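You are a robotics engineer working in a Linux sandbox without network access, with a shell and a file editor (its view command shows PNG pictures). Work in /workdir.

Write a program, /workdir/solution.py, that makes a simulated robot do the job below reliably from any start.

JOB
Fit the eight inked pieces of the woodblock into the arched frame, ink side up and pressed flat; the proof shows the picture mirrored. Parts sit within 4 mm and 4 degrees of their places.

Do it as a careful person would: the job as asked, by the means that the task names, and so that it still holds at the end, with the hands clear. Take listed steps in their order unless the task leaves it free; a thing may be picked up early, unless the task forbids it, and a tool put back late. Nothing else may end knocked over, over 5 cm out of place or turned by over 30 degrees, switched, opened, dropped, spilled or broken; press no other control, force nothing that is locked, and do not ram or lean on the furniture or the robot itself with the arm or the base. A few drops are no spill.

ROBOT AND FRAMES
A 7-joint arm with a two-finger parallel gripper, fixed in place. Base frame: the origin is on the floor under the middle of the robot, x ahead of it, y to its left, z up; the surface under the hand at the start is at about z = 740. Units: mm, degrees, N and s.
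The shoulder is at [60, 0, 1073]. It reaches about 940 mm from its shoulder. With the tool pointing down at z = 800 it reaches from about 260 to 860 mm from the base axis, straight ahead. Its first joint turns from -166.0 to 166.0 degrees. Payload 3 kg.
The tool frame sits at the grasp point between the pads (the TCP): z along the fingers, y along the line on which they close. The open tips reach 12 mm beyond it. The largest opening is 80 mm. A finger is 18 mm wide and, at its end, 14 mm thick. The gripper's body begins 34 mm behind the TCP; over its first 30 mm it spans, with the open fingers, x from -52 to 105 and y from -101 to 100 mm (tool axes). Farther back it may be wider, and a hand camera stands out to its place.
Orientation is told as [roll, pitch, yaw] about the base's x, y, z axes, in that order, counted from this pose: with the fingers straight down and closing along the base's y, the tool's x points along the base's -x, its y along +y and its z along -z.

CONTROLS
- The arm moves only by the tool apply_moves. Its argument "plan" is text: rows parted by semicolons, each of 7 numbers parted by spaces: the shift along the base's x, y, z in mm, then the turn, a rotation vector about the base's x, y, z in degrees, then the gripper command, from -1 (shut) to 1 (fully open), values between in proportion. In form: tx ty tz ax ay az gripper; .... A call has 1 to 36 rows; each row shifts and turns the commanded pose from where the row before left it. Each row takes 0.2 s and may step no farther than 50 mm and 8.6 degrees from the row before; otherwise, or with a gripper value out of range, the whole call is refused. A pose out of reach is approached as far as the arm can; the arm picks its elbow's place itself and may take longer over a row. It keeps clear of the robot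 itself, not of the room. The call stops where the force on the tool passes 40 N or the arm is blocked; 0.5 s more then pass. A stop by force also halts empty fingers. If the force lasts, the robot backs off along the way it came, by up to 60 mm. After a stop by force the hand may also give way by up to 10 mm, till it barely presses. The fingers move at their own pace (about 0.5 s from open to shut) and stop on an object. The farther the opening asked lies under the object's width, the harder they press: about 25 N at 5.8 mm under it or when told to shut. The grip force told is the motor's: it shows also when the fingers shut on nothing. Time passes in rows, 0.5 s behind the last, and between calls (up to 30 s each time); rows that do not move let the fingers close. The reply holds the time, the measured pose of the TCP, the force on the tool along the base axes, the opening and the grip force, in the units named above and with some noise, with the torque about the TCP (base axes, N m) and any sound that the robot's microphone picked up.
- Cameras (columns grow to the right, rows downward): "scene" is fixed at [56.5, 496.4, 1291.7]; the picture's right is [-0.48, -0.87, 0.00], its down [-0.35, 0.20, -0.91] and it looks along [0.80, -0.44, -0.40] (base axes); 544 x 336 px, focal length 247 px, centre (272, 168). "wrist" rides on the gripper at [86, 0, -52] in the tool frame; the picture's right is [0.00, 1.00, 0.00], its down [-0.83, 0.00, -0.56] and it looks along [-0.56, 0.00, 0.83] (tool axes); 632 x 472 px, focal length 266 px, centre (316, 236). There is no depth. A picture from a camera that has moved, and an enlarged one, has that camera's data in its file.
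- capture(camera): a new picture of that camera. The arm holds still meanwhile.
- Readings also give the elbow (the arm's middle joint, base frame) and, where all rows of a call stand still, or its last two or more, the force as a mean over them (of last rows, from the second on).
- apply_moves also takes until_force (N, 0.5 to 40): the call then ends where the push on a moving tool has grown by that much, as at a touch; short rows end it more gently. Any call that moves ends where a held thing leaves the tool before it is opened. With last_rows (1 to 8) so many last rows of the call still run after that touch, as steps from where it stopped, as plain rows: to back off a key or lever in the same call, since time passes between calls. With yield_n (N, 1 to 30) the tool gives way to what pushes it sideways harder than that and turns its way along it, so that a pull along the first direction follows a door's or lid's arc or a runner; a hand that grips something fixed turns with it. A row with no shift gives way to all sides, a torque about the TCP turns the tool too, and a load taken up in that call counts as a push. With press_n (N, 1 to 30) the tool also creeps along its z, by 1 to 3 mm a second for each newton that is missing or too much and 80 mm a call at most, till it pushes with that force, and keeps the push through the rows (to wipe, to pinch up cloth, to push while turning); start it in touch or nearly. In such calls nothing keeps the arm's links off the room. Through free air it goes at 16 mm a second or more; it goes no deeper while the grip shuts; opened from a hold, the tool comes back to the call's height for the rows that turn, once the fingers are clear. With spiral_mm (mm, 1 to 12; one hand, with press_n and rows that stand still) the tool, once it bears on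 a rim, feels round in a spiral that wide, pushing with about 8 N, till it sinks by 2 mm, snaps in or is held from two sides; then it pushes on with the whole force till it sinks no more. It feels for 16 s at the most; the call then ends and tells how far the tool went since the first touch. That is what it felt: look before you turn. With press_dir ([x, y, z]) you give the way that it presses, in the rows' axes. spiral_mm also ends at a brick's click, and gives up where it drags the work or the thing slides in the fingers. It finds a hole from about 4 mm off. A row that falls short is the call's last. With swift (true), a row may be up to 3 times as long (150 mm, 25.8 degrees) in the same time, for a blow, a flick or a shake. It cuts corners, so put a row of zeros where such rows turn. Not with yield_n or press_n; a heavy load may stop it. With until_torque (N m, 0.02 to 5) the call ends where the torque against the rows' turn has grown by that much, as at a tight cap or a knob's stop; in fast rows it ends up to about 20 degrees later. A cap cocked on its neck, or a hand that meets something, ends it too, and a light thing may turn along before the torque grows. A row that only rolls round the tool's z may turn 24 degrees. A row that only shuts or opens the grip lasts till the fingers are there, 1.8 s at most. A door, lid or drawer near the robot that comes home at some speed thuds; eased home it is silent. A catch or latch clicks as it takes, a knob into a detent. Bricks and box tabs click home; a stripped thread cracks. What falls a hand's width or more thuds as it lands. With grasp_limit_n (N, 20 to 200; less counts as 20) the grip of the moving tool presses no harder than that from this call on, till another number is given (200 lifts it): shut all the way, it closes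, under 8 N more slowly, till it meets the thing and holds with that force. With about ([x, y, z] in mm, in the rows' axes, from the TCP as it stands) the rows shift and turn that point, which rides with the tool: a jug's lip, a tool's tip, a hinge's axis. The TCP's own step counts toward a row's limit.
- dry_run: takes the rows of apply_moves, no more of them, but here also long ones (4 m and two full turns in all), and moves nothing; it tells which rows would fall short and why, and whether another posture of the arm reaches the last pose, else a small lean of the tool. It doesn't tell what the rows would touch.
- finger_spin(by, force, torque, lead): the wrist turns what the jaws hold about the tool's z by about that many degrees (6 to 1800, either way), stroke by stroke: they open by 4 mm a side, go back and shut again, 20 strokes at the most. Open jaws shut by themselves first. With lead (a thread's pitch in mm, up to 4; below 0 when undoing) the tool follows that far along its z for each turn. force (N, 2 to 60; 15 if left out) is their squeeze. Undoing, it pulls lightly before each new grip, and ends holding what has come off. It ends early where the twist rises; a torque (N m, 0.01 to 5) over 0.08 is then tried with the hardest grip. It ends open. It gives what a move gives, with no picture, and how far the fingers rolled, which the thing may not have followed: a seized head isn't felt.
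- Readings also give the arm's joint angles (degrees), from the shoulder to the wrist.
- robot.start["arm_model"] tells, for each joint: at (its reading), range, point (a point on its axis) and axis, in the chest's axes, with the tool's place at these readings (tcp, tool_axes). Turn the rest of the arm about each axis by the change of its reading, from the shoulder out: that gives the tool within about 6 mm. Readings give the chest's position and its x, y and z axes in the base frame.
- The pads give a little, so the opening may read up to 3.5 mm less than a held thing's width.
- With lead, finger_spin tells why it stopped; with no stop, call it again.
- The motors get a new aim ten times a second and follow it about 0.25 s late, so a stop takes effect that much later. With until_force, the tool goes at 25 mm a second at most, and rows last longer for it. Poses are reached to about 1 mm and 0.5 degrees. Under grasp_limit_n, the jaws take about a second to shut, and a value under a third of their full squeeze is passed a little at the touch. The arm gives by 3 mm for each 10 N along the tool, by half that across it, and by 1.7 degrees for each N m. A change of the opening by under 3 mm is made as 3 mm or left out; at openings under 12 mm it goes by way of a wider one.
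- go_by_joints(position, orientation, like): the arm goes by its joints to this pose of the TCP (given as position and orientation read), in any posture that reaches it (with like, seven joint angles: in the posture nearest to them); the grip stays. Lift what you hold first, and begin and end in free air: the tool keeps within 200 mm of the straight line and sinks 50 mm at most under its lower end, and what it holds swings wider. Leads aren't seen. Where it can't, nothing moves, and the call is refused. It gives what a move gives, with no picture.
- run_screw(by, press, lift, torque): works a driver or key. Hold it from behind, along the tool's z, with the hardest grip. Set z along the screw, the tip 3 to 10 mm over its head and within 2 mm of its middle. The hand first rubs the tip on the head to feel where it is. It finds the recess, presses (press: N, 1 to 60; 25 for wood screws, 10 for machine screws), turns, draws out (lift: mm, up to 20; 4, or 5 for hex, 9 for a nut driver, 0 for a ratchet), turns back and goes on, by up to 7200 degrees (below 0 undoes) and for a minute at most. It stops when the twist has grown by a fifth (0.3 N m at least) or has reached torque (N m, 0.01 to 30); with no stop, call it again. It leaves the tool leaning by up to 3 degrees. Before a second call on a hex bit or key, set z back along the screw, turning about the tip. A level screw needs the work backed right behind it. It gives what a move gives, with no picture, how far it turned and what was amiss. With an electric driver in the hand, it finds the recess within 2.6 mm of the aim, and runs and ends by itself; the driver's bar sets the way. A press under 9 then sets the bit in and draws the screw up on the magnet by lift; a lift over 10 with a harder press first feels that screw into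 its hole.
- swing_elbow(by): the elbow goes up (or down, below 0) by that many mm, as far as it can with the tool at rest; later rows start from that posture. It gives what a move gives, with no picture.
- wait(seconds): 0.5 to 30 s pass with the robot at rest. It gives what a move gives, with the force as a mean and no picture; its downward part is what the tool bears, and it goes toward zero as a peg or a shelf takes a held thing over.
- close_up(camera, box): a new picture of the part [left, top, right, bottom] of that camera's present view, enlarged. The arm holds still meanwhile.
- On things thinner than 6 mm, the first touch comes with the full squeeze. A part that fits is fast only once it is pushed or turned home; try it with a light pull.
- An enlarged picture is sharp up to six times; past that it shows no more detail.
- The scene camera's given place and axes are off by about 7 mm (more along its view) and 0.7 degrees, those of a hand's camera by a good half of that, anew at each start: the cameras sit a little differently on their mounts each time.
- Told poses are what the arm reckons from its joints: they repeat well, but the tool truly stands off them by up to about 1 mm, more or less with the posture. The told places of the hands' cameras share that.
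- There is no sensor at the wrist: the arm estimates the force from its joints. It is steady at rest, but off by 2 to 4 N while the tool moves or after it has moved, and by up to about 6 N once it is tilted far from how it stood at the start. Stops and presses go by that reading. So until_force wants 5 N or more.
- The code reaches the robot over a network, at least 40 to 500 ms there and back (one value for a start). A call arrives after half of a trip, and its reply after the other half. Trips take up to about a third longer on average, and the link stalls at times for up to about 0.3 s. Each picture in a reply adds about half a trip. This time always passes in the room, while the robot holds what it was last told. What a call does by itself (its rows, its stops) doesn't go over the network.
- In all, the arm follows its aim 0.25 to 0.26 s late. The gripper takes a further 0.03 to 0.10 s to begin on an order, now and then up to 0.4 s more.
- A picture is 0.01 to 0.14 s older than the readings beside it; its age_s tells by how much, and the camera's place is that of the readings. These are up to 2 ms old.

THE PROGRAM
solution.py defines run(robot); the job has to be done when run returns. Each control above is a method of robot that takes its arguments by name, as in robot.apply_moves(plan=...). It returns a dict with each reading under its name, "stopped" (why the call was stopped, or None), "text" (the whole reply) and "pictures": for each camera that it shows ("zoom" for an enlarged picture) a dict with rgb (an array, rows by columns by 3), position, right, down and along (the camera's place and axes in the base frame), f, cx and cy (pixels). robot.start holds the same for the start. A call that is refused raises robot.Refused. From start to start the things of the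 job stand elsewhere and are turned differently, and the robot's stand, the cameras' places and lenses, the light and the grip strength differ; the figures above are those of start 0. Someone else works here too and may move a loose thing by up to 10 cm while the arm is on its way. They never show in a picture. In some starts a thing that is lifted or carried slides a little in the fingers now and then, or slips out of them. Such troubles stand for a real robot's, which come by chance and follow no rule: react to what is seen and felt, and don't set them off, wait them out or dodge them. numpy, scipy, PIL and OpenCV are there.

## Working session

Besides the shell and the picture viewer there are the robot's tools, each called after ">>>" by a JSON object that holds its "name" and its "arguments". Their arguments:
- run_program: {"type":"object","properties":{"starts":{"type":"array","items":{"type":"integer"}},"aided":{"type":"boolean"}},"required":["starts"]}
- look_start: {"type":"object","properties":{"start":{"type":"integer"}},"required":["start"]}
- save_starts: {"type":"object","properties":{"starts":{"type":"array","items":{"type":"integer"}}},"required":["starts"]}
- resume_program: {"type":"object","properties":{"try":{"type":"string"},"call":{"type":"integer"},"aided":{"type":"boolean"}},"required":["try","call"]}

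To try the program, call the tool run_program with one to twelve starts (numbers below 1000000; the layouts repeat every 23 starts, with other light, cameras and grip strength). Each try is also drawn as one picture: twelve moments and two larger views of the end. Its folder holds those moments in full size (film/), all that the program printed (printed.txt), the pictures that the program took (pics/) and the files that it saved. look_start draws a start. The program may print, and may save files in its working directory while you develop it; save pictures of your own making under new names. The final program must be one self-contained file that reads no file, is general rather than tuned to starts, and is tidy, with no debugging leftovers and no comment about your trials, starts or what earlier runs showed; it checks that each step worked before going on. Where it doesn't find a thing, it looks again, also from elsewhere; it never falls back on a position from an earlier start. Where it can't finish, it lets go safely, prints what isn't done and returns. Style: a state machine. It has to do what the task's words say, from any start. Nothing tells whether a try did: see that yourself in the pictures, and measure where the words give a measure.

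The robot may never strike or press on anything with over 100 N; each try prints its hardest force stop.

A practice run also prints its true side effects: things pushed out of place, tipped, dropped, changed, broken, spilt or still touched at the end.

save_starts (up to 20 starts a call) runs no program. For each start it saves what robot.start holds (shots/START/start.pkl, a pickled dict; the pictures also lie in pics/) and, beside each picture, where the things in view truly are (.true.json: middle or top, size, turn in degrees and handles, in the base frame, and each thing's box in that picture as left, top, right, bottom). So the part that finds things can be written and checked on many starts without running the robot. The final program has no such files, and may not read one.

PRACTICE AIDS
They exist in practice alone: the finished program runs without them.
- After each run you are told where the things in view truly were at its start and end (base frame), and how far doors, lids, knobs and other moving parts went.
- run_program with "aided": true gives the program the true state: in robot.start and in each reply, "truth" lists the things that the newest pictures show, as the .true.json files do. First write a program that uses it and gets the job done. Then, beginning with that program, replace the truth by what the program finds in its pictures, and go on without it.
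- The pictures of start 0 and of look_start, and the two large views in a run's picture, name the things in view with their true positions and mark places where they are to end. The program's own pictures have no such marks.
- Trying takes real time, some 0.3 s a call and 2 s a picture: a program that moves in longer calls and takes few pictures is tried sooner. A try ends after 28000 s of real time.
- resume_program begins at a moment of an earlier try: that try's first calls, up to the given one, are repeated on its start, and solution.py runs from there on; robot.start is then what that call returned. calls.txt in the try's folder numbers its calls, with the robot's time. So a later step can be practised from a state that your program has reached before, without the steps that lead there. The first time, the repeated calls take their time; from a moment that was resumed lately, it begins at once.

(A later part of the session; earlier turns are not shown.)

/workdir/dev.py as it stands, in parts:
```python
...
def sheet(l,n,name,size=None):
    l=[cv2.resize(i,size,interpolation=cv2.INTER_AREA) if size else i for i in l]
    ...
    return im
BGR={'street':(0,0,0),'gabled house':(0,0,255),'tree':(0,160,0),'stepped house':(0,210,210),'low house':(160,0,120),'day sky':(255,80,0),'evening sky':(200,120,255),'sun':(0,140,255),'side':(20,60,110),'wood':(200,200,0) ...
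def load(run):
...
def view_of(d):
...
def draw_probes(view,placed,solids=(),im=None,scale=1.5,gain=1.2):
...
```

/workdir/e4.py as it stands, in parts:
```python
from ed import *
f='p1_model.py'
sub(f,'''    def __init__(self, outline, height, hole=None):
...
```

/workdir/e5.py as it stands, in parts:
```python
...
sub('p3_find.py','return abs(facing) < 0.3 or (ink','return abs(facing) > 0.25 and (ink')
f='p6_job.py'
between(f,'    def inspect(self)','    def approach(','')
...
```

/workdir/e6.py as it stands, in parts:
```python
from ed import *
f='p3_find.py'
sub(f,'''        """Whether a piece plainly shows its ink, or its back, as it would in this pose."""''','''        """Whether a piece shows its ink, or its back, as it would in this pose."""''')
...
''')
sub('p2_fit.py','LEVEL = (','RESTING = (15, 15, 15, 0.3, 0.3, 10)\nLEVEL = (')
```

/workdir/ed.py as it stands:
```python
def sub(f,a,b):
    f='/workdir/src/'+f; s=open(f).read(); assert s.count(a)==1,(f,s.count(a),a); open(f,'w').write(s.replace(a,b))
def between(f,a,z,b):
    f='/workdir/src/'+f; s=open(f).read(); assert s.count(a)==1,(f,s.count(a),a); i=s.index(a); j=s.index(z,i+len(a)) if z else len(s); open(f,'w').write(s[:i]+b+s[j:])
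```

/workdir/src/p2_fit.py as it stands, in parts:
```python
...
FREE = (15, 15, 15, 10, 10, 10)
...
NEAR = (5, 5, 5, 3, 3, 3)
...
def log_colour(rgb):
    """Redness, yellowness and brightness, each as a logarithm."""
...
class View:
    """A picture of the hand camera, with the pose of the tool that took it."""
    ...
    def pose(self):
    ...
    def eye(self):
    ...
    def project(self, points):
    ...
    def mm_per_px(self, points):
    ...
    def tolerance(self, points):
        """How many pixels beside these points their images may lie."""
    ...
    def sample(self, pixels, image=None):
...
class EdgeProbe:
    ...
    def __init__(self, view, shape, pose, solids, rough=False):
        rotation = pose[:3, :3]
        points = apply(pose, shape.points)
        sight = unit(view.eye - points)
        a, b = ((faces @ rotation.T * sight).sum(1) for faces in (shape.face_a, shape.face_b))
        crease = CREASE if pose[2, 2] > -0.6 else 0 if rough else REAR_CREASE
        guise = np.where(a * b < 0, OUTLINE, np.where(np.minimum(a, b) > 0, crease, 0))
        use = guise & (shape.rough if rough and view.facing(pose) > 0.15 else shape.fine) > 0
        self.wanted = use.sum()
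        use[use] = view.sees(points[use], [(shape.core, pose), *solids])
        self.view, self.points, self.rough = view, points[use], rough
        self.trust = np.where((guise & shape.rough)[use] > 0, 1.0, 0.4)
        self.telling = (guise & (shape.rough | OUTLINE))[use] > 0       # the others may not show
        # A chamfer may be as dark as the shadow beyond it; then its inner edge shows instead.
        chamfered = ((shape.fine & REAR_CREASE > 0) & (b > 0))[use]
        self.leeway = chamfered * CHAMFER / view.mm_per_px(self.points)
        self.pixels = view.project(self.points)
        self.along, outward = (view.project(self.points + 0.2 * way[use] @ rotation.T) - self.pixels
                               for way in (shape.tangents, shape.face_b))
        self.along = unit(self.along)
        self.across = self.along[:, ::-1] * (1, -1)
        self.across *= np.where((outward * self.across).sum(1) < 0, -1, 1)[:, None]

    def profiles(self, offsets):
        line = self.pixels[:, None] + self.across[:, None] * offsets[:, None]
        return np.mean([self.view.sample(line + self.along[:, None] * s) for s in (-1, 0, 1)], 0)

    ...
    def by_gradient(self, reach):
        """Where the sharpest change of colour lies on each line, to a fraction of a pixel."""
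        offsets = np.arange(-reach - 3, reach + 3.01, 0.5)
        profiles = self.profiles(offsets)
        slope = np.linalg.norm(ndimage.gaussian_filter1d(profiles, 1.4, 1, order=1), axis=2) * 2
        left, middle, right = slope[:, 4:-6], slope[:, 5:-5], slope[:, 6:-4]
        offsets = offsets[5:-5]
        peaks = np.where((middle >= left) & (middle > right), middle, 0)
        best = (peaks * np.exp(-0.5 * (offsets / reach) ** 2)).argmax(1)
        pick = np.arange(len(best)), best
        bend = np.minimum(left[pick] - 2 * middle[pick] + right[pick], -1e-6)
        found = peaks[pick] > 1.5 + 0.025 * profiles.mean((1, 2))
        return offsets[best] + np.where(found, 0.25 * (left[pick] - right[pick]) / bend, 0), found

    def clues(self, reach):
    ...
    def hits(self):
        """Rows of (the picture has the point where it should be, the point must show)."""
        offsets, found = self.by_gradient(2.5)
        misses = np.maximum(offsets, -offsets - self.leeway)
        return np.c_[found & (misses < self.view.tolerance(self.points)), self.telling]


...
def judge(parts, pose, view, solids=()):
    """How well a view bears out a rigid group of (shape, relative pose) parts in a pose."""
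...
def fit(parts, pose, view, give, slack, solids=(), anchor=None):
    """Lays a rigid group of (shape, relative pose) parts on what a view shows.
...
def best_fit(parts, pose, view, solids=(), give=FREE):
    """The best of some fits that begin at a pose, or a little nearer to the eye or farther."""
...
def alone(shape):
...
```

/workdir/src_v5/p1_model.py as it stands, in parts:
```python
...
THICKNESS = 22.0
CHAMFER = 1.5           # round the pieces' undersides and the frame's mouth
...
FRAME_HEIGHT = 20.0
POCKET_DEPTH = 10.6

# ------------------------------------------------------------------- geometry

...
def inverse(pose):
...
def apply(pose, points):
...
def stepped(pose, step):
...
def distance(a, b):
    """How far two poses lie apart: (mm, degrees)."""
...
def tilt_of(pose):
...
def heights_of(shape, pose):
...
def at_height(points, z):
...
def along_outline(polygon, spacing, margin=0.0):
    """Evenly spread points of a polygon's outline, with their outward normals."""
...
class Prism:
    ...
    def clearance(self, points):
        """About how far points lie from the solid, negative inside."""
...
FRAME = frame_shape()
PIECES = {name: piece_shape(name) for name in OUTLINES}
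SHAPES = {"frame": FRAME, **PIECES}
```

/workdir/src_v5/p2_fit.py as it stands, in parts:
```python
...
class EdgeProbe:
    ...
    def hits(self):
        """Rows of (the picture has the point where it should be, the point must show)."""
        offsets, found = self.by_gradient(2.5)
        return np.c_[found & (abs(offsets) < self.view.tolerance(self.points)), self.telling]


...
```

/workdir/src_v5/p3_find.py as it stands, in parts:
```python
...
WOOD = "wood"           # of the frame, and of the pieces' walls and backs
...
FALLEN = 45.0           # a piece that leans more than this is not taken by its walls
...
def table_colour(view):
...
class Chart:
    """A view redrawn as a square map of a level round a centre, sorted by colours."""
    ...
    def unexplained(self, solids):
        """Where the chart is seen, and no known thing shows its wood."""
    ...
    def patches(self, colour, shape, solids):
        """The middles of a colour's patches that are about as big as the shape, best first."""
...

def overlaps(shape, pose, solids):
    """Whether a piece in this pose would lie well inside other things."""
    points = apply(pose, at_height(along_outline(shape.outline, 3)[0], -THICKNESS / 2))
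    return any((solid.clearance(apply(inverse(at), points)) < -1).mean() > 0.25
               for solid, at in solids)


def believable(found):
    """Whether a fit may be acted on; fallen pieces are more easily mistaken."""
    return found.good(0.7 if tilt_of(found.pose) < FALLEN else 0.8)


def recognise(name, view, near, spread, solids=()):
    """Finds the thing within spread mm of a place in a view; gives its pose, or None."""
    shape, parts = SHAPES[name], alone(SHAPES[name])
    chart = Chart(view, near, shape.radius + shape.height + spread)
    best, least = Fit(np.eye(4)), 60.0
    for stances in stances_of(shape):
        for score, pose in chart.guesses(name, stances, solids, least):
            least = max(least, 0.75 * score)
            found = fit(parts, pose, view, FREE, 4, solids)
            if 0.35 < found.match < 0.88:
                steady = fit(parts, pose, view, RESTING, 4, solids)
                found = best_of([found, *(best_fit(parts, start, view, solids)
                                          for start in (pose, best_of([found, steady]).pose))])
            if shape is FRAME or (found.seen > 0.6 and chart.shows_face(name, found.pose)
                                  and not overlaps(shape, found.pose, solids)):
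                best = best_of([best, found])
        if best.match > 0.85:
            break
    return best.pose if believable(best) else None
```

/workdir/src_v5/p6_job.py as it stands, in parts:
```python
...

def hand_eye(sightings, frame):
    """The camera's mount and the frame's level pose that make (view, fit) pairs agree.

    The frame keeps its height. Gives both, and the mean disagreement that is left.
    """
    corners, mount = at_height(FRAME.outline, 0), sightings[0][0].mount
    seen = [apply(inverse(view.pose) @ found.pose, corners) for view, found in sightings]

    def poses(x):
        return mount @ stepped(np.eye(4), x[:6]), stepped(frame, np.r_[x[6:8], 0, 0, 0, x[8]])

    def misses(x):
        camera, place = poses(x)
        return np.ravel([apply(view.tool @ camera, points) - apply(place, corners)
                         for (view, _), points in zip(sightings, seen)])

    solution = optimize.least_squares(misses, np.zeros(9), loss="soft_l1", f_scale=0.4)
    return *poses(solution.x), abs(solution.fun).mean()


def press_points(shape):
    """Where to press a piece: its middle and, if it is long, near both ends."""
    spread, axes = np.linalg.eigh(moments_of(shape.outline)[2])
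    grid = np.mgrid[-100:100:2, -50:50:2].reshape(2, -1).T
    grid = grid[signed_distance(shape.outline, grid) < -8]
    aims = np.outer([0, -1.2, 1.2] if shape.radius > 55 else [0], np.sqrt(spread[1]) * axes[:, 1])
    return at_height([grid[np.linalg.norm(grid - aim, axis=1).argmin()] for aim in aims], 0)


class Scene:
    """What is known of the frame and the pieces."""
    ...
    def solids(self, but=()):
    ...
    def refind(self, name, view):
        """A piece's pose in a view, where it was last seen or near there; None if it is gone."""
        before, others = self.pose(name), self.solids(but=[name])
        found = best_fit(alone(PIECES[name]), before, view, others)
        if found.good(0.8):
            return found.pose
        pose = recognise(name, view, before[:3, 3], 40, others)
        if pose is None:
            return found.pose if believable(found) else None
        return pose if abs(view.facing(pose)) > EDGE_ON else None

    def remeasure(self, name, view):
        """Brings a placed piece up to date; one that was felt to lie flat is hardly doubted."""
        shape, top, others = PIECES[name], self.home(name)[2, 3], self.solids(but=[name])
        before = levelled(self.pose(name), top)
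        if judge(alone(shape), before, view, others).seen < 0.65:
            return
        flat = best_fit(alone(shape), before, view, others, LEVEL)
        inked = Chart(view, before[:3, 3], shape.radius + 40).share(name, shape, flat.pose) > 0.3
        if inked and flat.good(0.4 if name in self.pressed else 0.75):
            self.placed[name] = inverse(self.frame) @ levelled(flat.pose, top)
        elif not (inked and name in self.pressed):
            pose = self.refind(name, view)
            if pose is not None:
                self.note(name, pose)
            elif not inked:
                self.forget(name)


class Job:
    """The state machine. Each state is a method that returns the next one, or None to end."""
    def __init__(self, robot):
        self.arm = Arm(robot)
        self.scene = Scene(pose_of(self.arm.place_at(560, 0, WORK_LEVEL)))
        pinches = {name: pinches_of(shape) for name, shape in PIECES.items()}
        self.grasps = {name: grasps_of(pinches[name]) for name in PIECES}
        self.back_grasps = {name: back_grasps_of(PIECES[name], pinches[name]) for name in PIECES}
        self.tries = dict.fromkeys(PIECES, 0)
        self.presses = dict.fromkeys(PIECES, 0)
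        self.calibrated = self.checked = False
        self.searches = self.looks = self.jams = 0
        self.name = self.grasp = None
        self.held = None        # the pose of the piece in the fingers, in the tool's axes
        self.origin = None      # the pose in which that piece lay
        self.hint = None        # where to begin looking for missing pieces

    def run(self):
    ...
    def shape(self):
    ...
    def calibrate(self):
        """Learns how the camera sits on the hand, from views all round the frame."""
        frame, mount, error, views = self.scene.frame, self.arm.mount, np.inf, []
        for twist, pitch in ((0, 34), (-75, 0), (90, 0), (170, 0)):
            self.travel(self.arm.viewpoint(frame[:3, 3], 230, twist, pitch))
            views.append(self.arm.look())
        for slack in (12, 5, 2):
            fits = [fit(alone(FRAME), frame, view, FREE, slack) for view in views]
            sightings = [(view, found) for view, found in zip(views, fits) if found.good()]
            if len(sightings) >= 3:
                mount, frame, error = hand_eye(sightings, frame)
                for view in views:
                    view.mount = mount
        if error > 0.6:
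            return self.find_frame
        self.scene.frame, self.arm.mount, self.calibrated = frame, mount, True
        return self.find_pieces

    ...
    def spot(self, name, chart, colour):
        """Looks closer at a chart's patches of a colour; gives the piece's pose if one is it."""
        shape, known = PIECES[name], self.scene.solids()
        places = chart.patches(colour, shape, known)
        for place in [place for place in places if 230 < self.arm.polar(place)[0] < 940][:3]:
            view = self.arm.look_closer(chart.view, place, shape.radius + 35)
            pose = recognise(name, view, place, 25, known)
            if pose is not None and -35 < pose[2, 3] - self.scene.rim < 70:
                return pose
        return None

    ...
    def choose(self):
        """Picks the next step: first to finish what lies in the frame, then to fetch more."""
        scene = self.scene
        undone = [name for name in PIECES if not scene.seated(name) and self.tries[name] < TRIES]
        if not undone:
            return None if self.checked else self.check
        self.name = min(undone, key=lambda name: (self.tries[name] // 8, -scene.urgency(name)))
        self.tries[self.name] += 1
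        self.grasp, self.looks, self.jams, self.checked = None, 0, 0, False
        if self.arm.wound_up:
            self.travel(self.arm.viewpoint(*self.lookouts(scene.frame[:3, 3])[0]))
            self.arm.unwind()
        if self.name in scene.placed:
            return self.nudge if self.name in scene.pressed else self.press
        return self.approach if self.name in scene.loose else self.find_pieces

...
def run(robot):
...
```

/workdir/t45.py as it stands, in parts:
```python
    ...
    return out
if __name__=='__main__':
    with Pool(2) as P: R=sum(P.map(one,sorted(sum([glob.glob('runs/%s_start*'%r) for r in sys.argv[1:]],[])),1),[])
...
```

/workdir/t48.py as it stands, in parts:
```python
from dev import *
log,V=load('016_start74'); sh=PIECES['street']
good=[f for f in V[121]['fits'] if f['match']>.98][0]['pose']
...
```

```bash
cd /workdir && cat > t49.py <<'E'
from dev import *
from multiprocessing import Pool
def one(run):
    log,V=load(run[5:]); out=[]; n=0
    for i,d in enumerate(V):
        if not d['state'] or d['state'][0]!='approach' or not d['fits']: continue
        f=d['fits'][0]; name=f['parts'][0][0]; sh=PIECES[name]; v=view_of(d); sol=[(SHAPES[k],q) for k,q in f['solids']]; n+=1
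        a,b=(best_fit(alone(sh),f['init'],v,sol,g) for g in (FREE,NEAR))
        t=d['truth'].get(name+' piece'); c=(sh.outline.min(0)+sh.outline.max(0))/2
        err=lambda r:'%.2f e%.1f t%.0f d%.1f'%(r.match,np.linalg.norm(apply(r.pose,np.r_[c,-11])-t['centre']),tilt_of(r.pose),distance(r.pose,f['init'])[0])
        if max(a.match,b.match)>.6 and (max(distance(a.pose,b.pose))>2 or min(a.match,b.match)<.8) and not(run.endswith('016_start74') and name=='street'):
            out.append('%s %d %s t%s | %s | %s'%(run[5:].replace('_start',':'),i,name[:4],t['tilt'],err(a),err(b)))
    return n,out
if __name__=='__main__':
    N=0
    with Pool(2) as P:
        for n,o in P.imap(one,sorted(glob.glob('runs/01[456]_start*'))):
            N+=n
            for s in o: print(s)
    print(N)
E
time python t49.py
```

```text
014:28 26 stre t90 | 0.72 e7.3 t160 d3.8 | 0.78 e4.4 t155 d7.6
014:28 42 stre t90 | 0.65 e262.9 t77 d14.0 | 0.53 e255.7 t82 d12.8
014:28 73 stre t90 | 0.94 e1.5 t89 d5.1 | 0.92 e2.5 t90 d3.1
014:5 36 stre t90 | 1.00 e2.0 t90 d5.9 | 0.96 e2.3 t90 d4.0
014:5 68 stre t90 | 0.99 e2.3 t90 d4.8 | 0.96 e0.5 t90 d3.4
014:51 29 stre t90 | 0.99 e2.4 t90 d7.4 | 0.95 e2.5 t90 d5.3
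015:25 83 stre t87 | 0.86 e1.4 t86 d2.1 | 0.94 e7.8 t86 d6.3
015:25 251 gabl t13 | 0.84 e2.8 t13 d1.1 | 0.85 e3.1 t13 d0.4
015:28 25 stre t90 | 0.71 e12.3 t168 d2.5 | 0.76 e11.9 t168 d2.4
015:28 54 stre t90 | 0.77 e17.6 t165 d0.3 | 0.77 e17.5 t166 d0.4
015:28 81 stre t90 | 0.69 e13.0 t169 d2.3 | 0.78 e12.6 t169 d1.7
015:28 105 stre t90 | 0.72 e9.6 t169 d3.0 | 0.74 e12.2 t169 d2.5
015:28 128 stre t90 | 0.76 e16.2 t169 d6.9 | 0.76 e12.2 t169 d1.9
016:28 22 stre t90 | 0.77 e10.4 t172 d7.3 | 0.59 e6.9 t167 d3.9
016:74 256 even t90 | 0.73 e0.9 t90 d1.5 | 0.73 e0.8 t90 d1.4
016:74 269 even t90 | 0.79 e0.7 t90 d1.6 | 0.80 e0.6 t90 d1.5
423
real	0m47.522s
user	1m15.655s
sys	0m1.514s
```

```bash
cd /workdir && python - <<'E'
from ed import *
sub('p2_fit.py','''        misses = np.maximum(offsets, -offsets - self.leeway)
        return np.c_[found & (misses < self.view.tolerance(self.points)), self.telling]
''','''        return np.c_[found & (abs(offsets) < self.view.tolerance(self.points)), self.telling]
''')
sub('p2_fit.py','''        return offsets[best] + np.where(found, 0.25 * (left[pick] - right[pick]) / bend, 0), found
''','''        offsets = offsets[best] + np.where(found, 0.25 * (left[pick] - right[pick]) / bend, 0)
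        return offsets + self.chamfers * (offsets < -self.chamfers / 2), found
''')
sub('p2_fit.py','self.leeway = chamfered','self.chamfers = chamfered')
E
cat > t48.py <<'E'
from dev import *
log,V=load('016_start74'); sh=PIECES['street']
good=[f for f in V[121]['fits'] if f['match']>.98][0]['pose']
for i in (130,131,132,133,134,135,136,137,153,154,155,156,308,312,313,319,324):
    v=view_of(V[i]); s=''
    for give in(FREE,NEAR):
        r=best_fit(alone(sh),good,v,[],give); s+=' | %.2f %s %.0f'%(r.match,np.round(r.pose[:3,3],1),tilt_of(r.pose))
    print(i,s)
E
python t48.py; (time python t41.py | cut -c1-1500) 2>&1
```

```text
130  | 0.73 [485.3  34.2 742.6] 177 | 0.76 [485.7  33.9 741.2] 176
131  | 0.91 [483.5  33.9 739.7] 179 | 0.92 [483.5  33.9 739.6] 179
132  | 0.70 [483.3  33.7 741.3] 177 | 0.84 [483.7  33.5 739.2] 178
133  | 0.82 [483.6  33.5 739. ] 179 | 0.83 [483.7  33.6 738.9] 179
134  | 0.74 [483.4  33.5 738.5] 178 | 0.73 [483.4  33.5 738.4] 178
135  | 0.80 [485.5  35.7 742.3] 170 | 0.86 [485.1  35.  742.1] 175
136  | 0.84 [483.6  34.2 739.8] 179 | 0.82 [483.6  34.2 739.7] 179
137  | 0.75 [485.   33.3 739.4] 178 | 0.74 [484.9  33.3 739.3] 179
153  | 0.74 [485.8  33.9 742.2] 176 | 0.77 [485.9  33.7 741.5] 176
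154  | 0.84 [483.5  34.1 739.6] 179 | 0.84 [483.5  34.1 739.6] 179
155  | 0.80 [483.9  33.7 738.8] 179 | 0.80 [483.9  33.8 738.7] 179
156  | 0.84 [483.4  34.3 740.5] 179 | 0.83 [483.5  34.2 740.3] 179
308  | 0.87 [483.   33.8 741.7] 178 | 0.84 [483.   33.8 741.2] 177
312  | 0.90 [484.2  33.6 738.2] 176 | 0.75 [485.6  33.8 741.2] 176
313  | 0.95 [483.4  33.7 739.6] 179 | 0.95 [483.4  33.7 739.5] 179
319  | 0.87 [484.7  34.  739.1] 175 | 0.78 [485.9  34.2 741. ] 176
324  | 0.75 [483.7  33.4 738.4] 178 | 0.77 [485.9  33.6 740.6] 176
ok 172 of 201 weak 
none 15z tree t180 | 21n tree t156 | 25n tree t142 | 29n tree t170 | 50z sun t180 | 51z sun t180 | 56n tree t180 | 57n tree t180 | 141n tree t164 | 149n stre t180 | 150n stre t180 | 155z day  t180 | 156z day  t180 | 158n day  t180 | 184n low  t168 | 198z day  t56 | 199z day  t56 | 200n day  t56
bad 2n stre t90>88 e51 m0.96 | 5n stre t90>88 e52 m0.96 | 73n tree t90>90 e12 m0.89 | 77n stre t90>88 e20 m0.93 | 168n stre t90>88 e52 m0.96 | 177n stre t91>84 e13 m0.90 | 178n stre t91>83 e25 m0.95 | 182n stre t84>84 e31 m0.88 | 193n stre t90>75 e22 m0.90 | 194z stre t90>78 e4 m0.99 | 197n stre t90>88 e26 m0.93

real	8m47.157s
user	17m24.744s
sys	0m0.752s
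```

```bash
cd /workdir && python - <<'E'
from ed import *
sub('p2_fit.py','''        return offsets + self.chamfers * (offsets < -self.chamfers / 2), found
''','''        return offsets - np.clip(offsets, -self.chamfers, 0), found
''')
E
python t48.py; (time python t41.py | cut -c1-1500) 2>&1
```

```text
130  | 0.75 [483.9  33.9 740. ] 178 | 0.74 [483.5  33.9 740.2] 180
131  | 0.89 [483.4  34.1 741.2] 179 | 0.90 [483.5  34.1 740.8] 180
132  | 0.84 [483.4  33.8 741.3] 180 | 0.84 [483.5  33.7 741. ] 180
133  | 0.92 [483.7  32.3 740.5] 180 | 0.92 [483.7  32.8 740. ] 180
134  | 0.77 [484.   33.6 739.8] 178 | 0.79 [483.4  33.8 740.4] 179
135  | 0.98 [485.6  34.  742.3] 172 | 0.95 [485.2  34.2 741.8] 174
136  | 0.82 [483.2  34.7 741.9] 179 | 0.75 [483.6  33.3 739.2] 178
137  | 0.85 [484.7  32.6 740.3] 178 | 0.85 [484.6  32.9 739.8] 179
153  | 0.79 [485.7  33.6 739.9] 176 | 0.75 [484.1  33.7 740.3] 179
154  | 0.85 [483.2  34.2 741.2] 180 | 0.85 [483.2  34.2 741. ] 180
155  | 0.88 [484.   32.9 739.9] 180 | 0.88 [484.   32.9 739.9] 179
156  | 0.76 [483.3  34.6 741.3] 179 | 0.76 [483.7  33.9 739.2] 179
308  | 0.89 [483.   33.4 741.7] 179 | 0.89 [483.   33.4 741.3] 179
312  | 0.83 [485.6  33.8 740.4] 176 | 0.76 [484.   33.7 739.8] 179
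313  | 0.97 [483.3  33.7 739.8] 180 | 0.98 [483.4  33.7 739.5] 180
319  | 0.67 [483.6  34.1 740.4] 178 | 0.81 [483.3  34.1 740.5] 179
324  | 0.81 [486.1  33.6 740.5] 175 | 0.78 [483.4  33.6 740. ] 179
ok 178 of 201 weak 
none 21n tree t156 | 29n tree t170 | 56n tree t180 | 57n tree t180 | 155z day  t180 | 156z day  t180 | 158n day  t180 | 184n low  t168 | 198z day  t56 | 199z day  t56 | 200n day  t56
bad 2n stre t90>88 e51 m0.96 | 5n stre t90>88 e52 m0.96 | 73n tree t90>90 e12 m0.89 | 77n stre t90>88 e20 m0.93 | 90z stre t180>177 e17 m0.88 | 168n stre t90>88 e52 m0.96 | 177n stre t91>84 e13 m0.90 | 178n stre t91>83 e25 m0.95 | 182n stre t84>84 e31 m0.88 | 193n stre t90>75 e22 m0.90 | 194z stre t90>78 e4 m0.99 | 197n stre t90>88 e26 m0.93

real	8m6.952s
user	16m3.503s
sys	0m0.454s
```

```bash
cd /workdir && python - <<'E'
from ed import *
sub('p2_fit.py','''        self.chamfers = chamfered * CHAMFER / view.mm_per_px(self.points)
''','''        self.leeway = chamfered * CHAMFER / 2 / view.mm_per_px(self.points)
''')
sub('p2_fit.py','''        line = self.pixels[:, None] + self.across[:, None] * offsets[:, None]
''','''        middles = self.pixels - self.across * self.leeway[:, None]
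        line = middles[:, None] + self.across[:, None] * offsets[:, None]
''')
sub('p2_fit.py','''np.clip(offsets, -self.chamfers, 0), found''','''np.clip(offsets, -self.leeway, self.leeway), found''')
E
python t48.py; sed -n 72,135p src/p2_fit.py
```

```text
130  | 0.83 [485.7  34.6 745.2] 174 | 0.70 [484.   34.1 742.2] 179
131  | 0.90 [483.5  34.  739.1] 178 | 0.90 [483.5  34.  739.1] 178
132  | 0.82 [483.3  33.7 740.9] 177 | 0.83 [483.4  33.6 740.8] 178
133  | 0.89 [483.4  29.5 743.7] 179 | 0.89 [483.4  30.2 742.9] 179
134  | 0.81 [485.8  34.6 745.3] 174 | 0.71 [484.1  34.1 742.1] 179
135  | 0.97 [485.6  34.4 743.4] 172 | 0.91 [485.3  34.4 741.5] 174
136  | 0.74 [484.2  34.2 737.3] 179 | 0.74 [484.2  34.2 737.4] 179
137  | 0.86 [487.1  32.7 743.8] 170 | 0.84 [484.5  31.3 741.9] 179
153  | 0.84 [485.9  34.2 744.2] 173 | 0.72 [484.3  34.  742.5] 178
154  | 0.76 [483.3  34.2 740.1] 176 | 0.77 [483.2  34.2 740.4] 177
155  | 0.88 [484.   33.  739.8] 180 | 0.88 [484.   33.  739.8] 180
156  | 0.73 [483.7  34.  739. ] 179 | 0.73 [483.2  34.7 741.4] 177
308  | 0.89 [486.3  32.2 742.4] 172 | 0.88 [482.9  33.5 742.5] 178
312  | 0.88 [485.5  34.3 743.8] 174 | 0.88 [485.4  34.1 742.8] 175
313  | 0.94 [483.4  35.  740.1] 178 | 0.95 [483.4  35.  740.3] 179
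319  | 0.87 [485.9  34.5 744.2] 173 | 0.77 [483.2  34.3 742.3] 178
324  | 0.86 [485.8  34.2 744.9] 173 | 0.75 [484.6  33.9 742.7] 178
    def sample(self, pixels, image=None):
        image = self.rgb if image is None else image
        return cv2.remap(image, pixels.astype(np.float32), None, cv2.INTER_LINEAR,
                         borderMode=cv2.BORDER_REPLICATE)

    def sees(self, points, solids=()):
        pixels = self.project(points)
        seen = ((pixels > 3) & (pixels < self.size - 4)).all(1)
        for solid, pose in (*self.hand, *solids):
            back = inverse(pose)
            seen[seen] = ~solid.hides(apply(back, self.eye), apply(back, points[seen]))
        return seen


class EdgeProbe:
    """The edge points of a shape that a view shows, each with a search line across it."""

    def __init__(self, view, shape, pose, solids, rough=False):
        rotation = pose[:3, :3]
        points = apply(pose, shape.points)
        sight = unit(view.eye - points)
        a, b = ((faces @ rotation.T * sight).sum(1) for faces in (shape.face_a, shape.face_b))
        crease = CREASE if pose[2, 2] > -0.6 else 0 if rough else REAR_CREASE
        guise = np.where(a * b < 0, OUTLINE, np.where(np.minimum(a, b) > 0, crease, 0))
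        use = guise & (shape.rough if rough and view.facing(pose) > 0.15 else shape.fine) > 0
        self.wanted = use.sum()
        use[use] = view.sees(points[use], [(shape.core, pose), *solids])
        self.view, self.points, self.rough = view, points[use], rough
        self.trust = np.where((guise & shape.rough)[use] > 0, 1.0, 0.4)
        self.telling = (guise & (shape.rough | OUTLINE))[use] > 0       # the others may not show
        # A chamfer may be as dark as the shadow beyond it; then its inner edge shows instead.
        chamfered = ((shape.fine & REAR_CREASE > 0) & (b > 0))[use]
        self.leeway = chamfered * CHAMFER / 2 / view.mm_per_px(self.points)
        self.pixels = view.project(self.points)
        self.along, outward = (view.project(self.points + 0.2 * way[use] @ rotation.T) - self.pixels
                               for way in (shape.tangents, shape.face_b))
        self.along = unit(self.along)
        self.across = self.along[:, ::-1] * (1, -1)
        self.across *= np.where((outward * self.across).sum(1) < 0, -1, 1)[:, None]

    def profiles(self, offsets):
        middles = self.pixels - self.across * self.leeway[:, None]
        line = middles[:, None] + self.across[:, None] * offsets[:, None]
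        return np.mean([self.view.sample(line + self.along[:, None] * s) for s in (-1, 0, 1)], 0)

    def by_colours(self, reach):
        """Where each line passes from the shape's colours to those around it."""
        s = np.linspace(-1.5, 1.5, 37)
        offsets = s * reach
        cells = (log_colour(self.profiles(offsets)) + (1.0, 1.0, -2)) * (11, 11, 7)
        cells = np.ravel_multi_index(np.moveaxis(cells.astype(int), -1, 0), (28,) * 3, mode="clip")
        shares = []
        for weight in (np.clip(-s, 0, 1), np.clip(s, 0, 1)):
            counts = np.bincount(cells.ravel(), np.tile(weight, len(cells)), 28 ** 3)
            shares.append(ndimage.gaussian_filter(counts.reshape((28,) * 3), 0.7).ravel()[cells])
        inside = (shares[0] - shares[1]) / (shares[0] + shares[1] + 1e-6)
        gain = ndimage.correlate1d(inside, np.r_[np.ones(6), 0, -np.ones(6)] / 12, axis=1)
        best = (gain - 0.1 * s ** 2)[:, 6:-6].argmax(1) + 6
        return offsets[best], gain[np.arange(len(best)), best] > 0.25

    def by_gradient(self, reach):
        """Where the sharpest change of colour lies on each line, to a fraction of a pixel."""
        offsets = np.arange(-reach - 3, reach + 3.01, 0.5)
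        profiles = self.profiles(offsets)
```

```bash
cd /workdir && python - <<'E'
from ed import *
sub('p2_fit.py','''        self.leeway = chamfered * CHAMFER / 2 / view.mm_per_px(self.points)
''','''        self.leeway = chamfered * CHAMFER / view.mm_per_px(self.points)
''')
sub('p2_fit.py','''        middles = self.pixels - self.across * self.leeway[:, None]
        line = middles[:, None] + self.across[:, None] * offsets[:, None]
''','''        line = self.pixels[:, None] + self.across[:, None] * offsets[:, None]
''')
sub('p2_fit.py','''np.clip(offsets, -self.leeway, self.leeway), found''','''np.clip(offsets, -self.leeway, 0), found''')
sub('p6_job.py','''        found = best_fit(alone(PIECES[name]), before, view, others)
        if found.good(0.8):''','''        found = best_fit(alone(PIECES[name]), before, view, others, NEAR)
        if found.good(0.8):''')
E
cat > t48.py <<'E'
from dev import *
log,V=load('016_start74'); sh=PIECES['street']
good=[f for f in V[121]['fits'] if f['match']>.98][0]['pose']
sc=Scene(dict(V[130]['fits'][0]['solids'])['frame']); sc.loose['street']=good; ims=[]
for i in (130,132,134,136,153,156,312,319,324):
    v=view_of(V[i]); p=sc.refind('street',v)
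    print(i,None if p is None else '%.2f %s %.0f'%(judge(alone(sh),p,v).match,np.round(p[:3,3],1),tilt_of(p)))
    if i in(130,136,156,324): ims.append(draw_probes(v,[(sh,best_fit(alone(sh),good,v,[],NEAR).pose)],scale=3.2)[200:1200,850:1300])
cv2.imwrite('v/a.png',np.hstack(ims))
E
python t48.py
```

```text
130 0.88 [485.9  22.8 730.1] 169
132 0.84 [483.5  33.7 741. ] 180
134 0.90 [485.2  33.4 737.7] 173
136 0.87 [489.6  20.7 737.2] 163
153 0.89 [485.3  29.9 737.4] 174
156 0.87 [495.2  -3.2 720.4] 155
312 0.94 [484.3  33.5 737.3] 176
319 0.81 [483.3  34.1 740.5] 179
324 0.91 [485.1  33.4 738.1] 174
```

View /workdir/v/a.png

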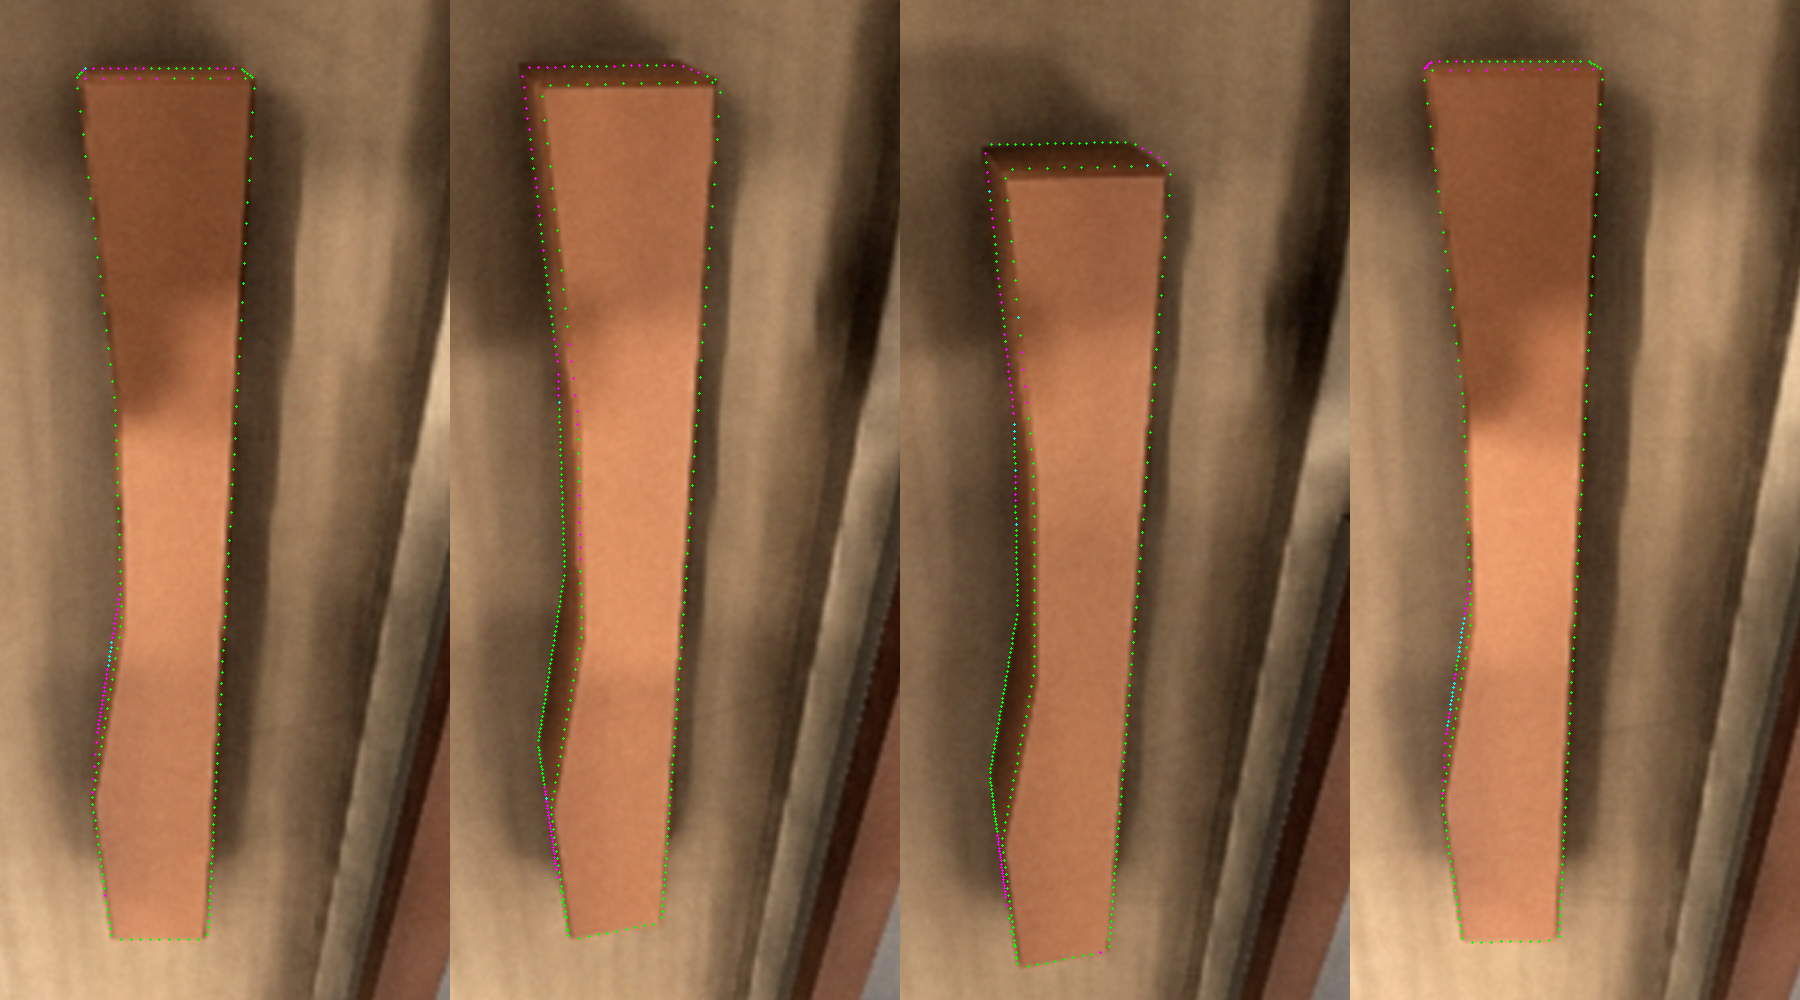

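```bash
cd /workdir && python - <<'E'
from ed import *
between('p3_find.py','def overlaps(shape, pose, solids):','def believable','''def possible(shape, pose, solids):
    """Whether a piece can lie like this among other things, of which the frame is the first."""
    points = apply(pose, at_height(along_outline(shape.outline, 3)[0], -THICKNESS / 2))
    height = heights_of(shape, pose).min() - heights_of(*solids[0]).min()
    return -BOARD_HEIGHT - 8 < height < 70 and all(
        (solid.clearance(apply(inverse(at), points)) < -1).mean() < 0.25 for solid, at in solids)


''')
sub('p3_find.py','and not overlaps(shape, found.pose, solids)','and possible(shape, found.pose, solids)')
sub('p1_model.py','''POCKET_DEPTH = 10.6
''','''POCKET_DEPTH = 10.6
BOARD_HEIGHT = 12.0     # the frame and most pieces lie on a board
''')
sub('p6_job.py','''            if pose is not None and -35 < pose[2, 3] - self.scene.rim < 70:
''','''            if pose is not None:
''')
sub('p6_job.py','''            return found.pose if believable(found) else None
''','''            return found.pose if found.good() and possible(shape, found.pose, others) else None
''')
sub('p6_job.py','''        before, others = self.pose(name), self.solids(but=[name])
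        found = best_fit(alone(PIECES[name]), before, view, others, NEAR)
''','''        shape, before, others = PIECES[name], self.pose(name), self.solids(but=[name])
        found = best_fit(alone(shape), before, view, others, NEAR)
''')
E
cat > t48.py <<'E'
from dev import *
log,V=load('016_start74'); sh=PIECES['street']
good=[f for f in V[121]['fits'] if f['match']>.98][0]['pose']
sc=Scene(dict(V[130]['fits'][0]['solids'])['frame']); sc.loose['street']=good
def say(i,p,v): print(i,None if p is None else '%.2f %s %.0f low %.0f'%(judge(alone(sh),p,v).match,np.round(p[:3,3],1),tilt_of(p),heights_of(sh,p).min()))
for i in (130,132,134,136,153,156,312,319,324):
    v=view_of(V[i]); say(i,sc.refind('street',v),v)
for run,ii in(('015_start28',(25,54,81,105,128)),('014_start28',(26,)),('016_start28',(22,))):
    log,V=load(run)
    for i in ii:
        f=V[i]['fits'][0]; sc=Scene(dict(f['solids'])['frame']); sc.loose['street']=f['init']; v=view_of(V[i]); say('   before',f['init'],v); say(run+str(i),sc.refind('street',v),v)
E
python t48.py
```

```text
130 0.81 [484.7  22.5 734.3] 177 low 733
132 0.84 [483.5  33.7 741. ] 180 low 741
134 0.90 [485.2  33.4 737.7] 173 low 732
136 0.87 [489.6  20.7 737.2] 163 low 733
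153 0.89 [485.3  29.9 737.4] 174 low 734
156 0.76 [483.7  33.9 739.2] 179 low 738
312 0.94 [484.3  33.5 737.3] 176 low 733
319 0.81 [483.3  34.1 740.5] 179 low 740
324 0.91 [485.1  33.4 738.1] 174 low 733
   before 0.13 [495.4 204.2 750.7] 164 low 746
015_start2825 None
   before 0.63 [497.3 198.5 756.1] 162 low 747
015_start2854 None
   before 0.28 [496.  203.4 752.8] 165 low 749
015_start2881 0.81 [497.7 201.2 754.2] 169 low 750
   before 0.27 [495.9 204.4 750.6] 165 low 747
015_start28105 None
   before 0.31 [496.3 204.8 751.5] 165 low 747
015_start28128 None
   before 0.30 [497.  205.1 751.7] 157 low 746
014_start2826 0.98 [488.  210.6 753.7] 91 low 738
   before 0.33 [500.6 210.  744. ] 167 low 740
016_start2822 None
```

```bash
cd /workdir && python - <<'E'
from ed import *
sub('p6_job.py','''found.pose if found.good() and possible(shape, found.pose, others) else None''','''found.pose if found.good() else None''')
sub('p6_job.py','''        shape, before, others = PIECES[name], self.pose(name), self.solids(but=[name])
        found = best_fit(alone(shape), before, view, others, NEAR)
''','''        before, others = self.pose(name), self.solids(but=[name])
        found = best_fit(alone(PIECES[name]), before, view, others, NEAR)
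''')
between('p3_find.py','def believable','def recognise','')
sub('p3_find.py','''    return best.pose if believable(best) else None''','''    # Fallen pieces are more easily mistaken.
    return best.pose if best.good(0.7 if tilt_of(best.pose) < FALLEN else 0.8) else None''')
between('p6_job.py','def hand_eye','def press_points','''def hand_eye(sightings, frame):
    """The camera's mount and the frame's level pose that make (view, pose) sightings agree.

    The frame keeps its height. Gives both, and the mean disagreement that is left.
    """
    corners, mount = at_height(FRAME.outline, 0), sightings[0][0].mount
    seen = [apply(inverse(view.pose) @ pose, corners) for view, pose in sightings]

    def poses(x):
        return mount @ stepped(np.eye(4), x[:6]), stepped(frame, np.r_[x[6:8], 0, 0, 0, x[8]])

    def misses(x):
        camera, place = poses(x)
        return np.ravel([apply(view.tool @ camera, points) - apply(place, corners)
                         for (view, _), points in zip(sightings, seen)])

    solution = optimize.least_squares(misses, np.zeros(9), loss="soft_l1", f_scale=0.4)
    return *poses(solution.x), abs(solution.fun).mean()


''')
between('p6_job.py','''        for slack in (12, 5, 2):
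            fits''','''        if error > 0.6''','''        poses = [recognise("frame", view, frame[:3, 3], 40) for view in views]
        for slack in (5, 2, 2):
            fits = [fit(alone(FRAME), frame if pose is None else pose, view, FREE, slack)
                    for view, pose in zip(views, poses)]
            sightings = [(view, found.pose) for view, found in zip(views, fits) if found.good()]
            if len(sightings) >= 3:
                mount, frame, error = hand_eye(sightings, frame)
                for view in views:
                    view.mount = mount
                poses = [frame] * len(views)
''')
E
cat > t50.py <<'E'
from dev import *
from multiprocessing import Pool
def one(run):
    log,V=load(run[5:]); out=[]
    idx=[i for i,d in enumerate(V) if d['state'] and d['state'][0]=='calibrate']
    for k in range(0,len(idx),4):
        ds=[V[i] for i in idx[k:k+4]]; t0=time.time()
        views=[View(dict(d['pic'],rgb=cv2.imdecode(d['jpg'],1)),d['tool'],d['mount'],d['opening']) for d in ds]
        class A:
            mount=ds[0]['mount']; it=iter(views)
            def viewpoint(s,*a): return None
            def look(s): return next(s.it)
        j=Job.__new__(Job); j.arm=A(); j.scene=Scene(ds[0]['fits'][0]['init']); j.travel=lambda g:None
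        errs=[]; he=hand_eye
        def spy(s,f):
            r=he(s,f); errs.append((len(s),round(r[2],2))); return r
        globals()['hand_eye']=spy; nxt=j.calibrate(); globals()['hand_eye']=he
        old=V[idx[-1]+1]['mount']
        out.append('%s %s %s d %.2f mm %.2f deg, off %.1f, %.0fs'%(run[5:].replace('_start',':'),nxt.__name__[5:],errs,*distance(old,j.arm.mount),distance(old,ds[0]['mount'])[0],time.time()-t0))
    return out
if __name__=='__main__':
    with Pool(2) as P:
        for o in P.imap(one,sorted(glob.glob('runs/01[2456]_start*'))):
            for s in o: print(s.replace('np.float64',''))
E
python t50.py
```

```text
012:10 pieces [] d 0.00 mm 0.00 deg, off 2.5, 4s
012:12 pieces [] d 0.00 mm 0.00 deg, off 5.2, 4s
012:13 pieces [] d 0.00 mm 0.00 deg, off 4.0, 5s
012:14 pieces [] d 0.00 mm 0.00 deg, off 6.9, 4s
012:15 pieces [] d 0.00 mm 0.00 deg, off 7.7, 4s
012:2 pieces [] d 0.00 mm 0.00 deg, off 3.9, 4s
012:20 pieces [] d 0.00 mm 0.00 deg, off 5.2, 3s
012:22 pieces [] d 0.01 mm 0.00 deg, off 7.0, 3s
012:3 pieces [] d 0.00 mm 0.00 deg, off 9.4, 4s
012:6 pieces [] d 0.00 mm 0.00 deg, off 3.5, 4s
012:8 pieces [] d 0.00 mm 0.00 deg, off 8.6, 3s
012:9 pieces [] d 0.00 mm 0.00 deg, off 5.8, 4s
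014:0 pieces [] d 0.00 mm 0.00 deg, off 3.7, 5s
014:1 pieces [] d 0.00 mm 0.00 deg, off 6.6, 4s
014:12 pieces [] d 0.00 mm 0.00 deg, off 5.2, 5s
014:28 pieces [] d 0.00 mm 0.00 deg, off 2.7, 4s
014:4 pieces [] d 0.00 mm 0.00 deg, off 4.8, 5s
014:5 pieces [] d 0.00 mm 0.00 deg, off 2.4, 4s
014:51 pieces [] d 0.00 mm 0.00 deg, off 4.4, 4s
014:7 pieces [] d 0.00 mm 0.00 deg, off 5.5, 4s
015:24 pieces [] d 0.00 mm 0.00 deg, off 4.0, 5s
015:25 pieces [] d 0.00 mm 0.00 deg, off 9.0, 3s
015:26 pieces [] d 0.00 mm 0.00 deg, off 3.9, 5s
015:28 pieces [] d 0.04 mm 0.01 deg, off 2.8, 5s
015:29 pieces [] d 0.00 mm 0.00 deg, off 3.2, 5s
015:31 pieces [] d 0.01 mm 0.00 deg, off 5.8, 4s
015:33 pieces [] d 0.00 mm 0.00 deg, off 5.0, 4s
015:36 pieces [] d 0.00 mm 0.00 deg, off 7.3, 5s
016:25 pieces [] d 0.00 mm 0.00 deg, off 9.0, 4s
016:28 pieces [] d 0.00 mm 0.00 deg, off 2.9, 5s
016:37 pieces [] d 0.02 mm 0.01 deg, off 4.3, 5s
016:38 pieces [] d 0.00 mm 0.00 deg, off 3.2, 4s
016:39 pieces [] d 0.00 mm 0.00 deg, off 6.1, 4s
016:40 pieces [] d 0.00 mm 0.00 deg, off 4.4, 3s
016:41 pieces [] d 0.00 mm 0.00 deg, off 6.9, 4s
016:42 pieces [] d 0.00 mm 0.00 deg, off 3.4, 4s
016:74 pieces [] d 0.31 mm 0.08 deg, off 12.3, 4s
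016:74 pieces [] d 0.31 mm 0.07 deg, off 12.3, 3s
016:74 pieces [] d 0.00 mm 0.00 deg, off 12.3, 4s
016:97 pieces [] d 0.00 mm 0.00 deg, off 6.3, 5s
```

```bash
cd /workdir && cat > t51.py <<'E'
from dev import *
log,V=load('016_start41'); ims=[]
sol=[(SHAPES[k],q) for k,q in V[102]['recs'][0]['solids']]
for i in (99,101,107):
    v=view_of(V[i]); ch=Chart(v,[720,-61,768],260)
    grid=np.dstack(np.meshgrid(*[np.arange(-ch.middle,ch.middle+1)*1.5]*2,0.))+ch.centre
    rgb=v.sample(v.project(grid)); ims.append(np.clip(rgb[:,:,::-1],0,255).astype('u1'))
    print(i,table_colour(v),ch.patches(WOOD,PIECES['evening sky'],sol))
    c=log_colour(rgb)-table_colour(v)
    ims.append(cv2.cvtColor((ch.shares[WOOD]*ch.unexplained(sol)*255).astype('u1'),cv2.COLOR_GRAY2BGR))
    ims.append(cv2.cvtColor(np.clip(c[...,0]*600,0,255).astype('u1'),cv2.COLOR_GRAY2BGR))
sheet(ims,3,'a.png',(420,420))
E
python t51.py
```

```text
99 [0.06 0.2  5.11] [array([ 884.  , -180.97,  768.  ])]
101 [0.09 0.21 4.94] [array([ 881.62, -190.03,  768.  ]), array([818.81, -77.05, 768.  ])]
107 [0.06 0.19 4.92] [array([839.74, 157.9 , 768.  ]), array([ 864.57, -186.57,  768.  ])]
```

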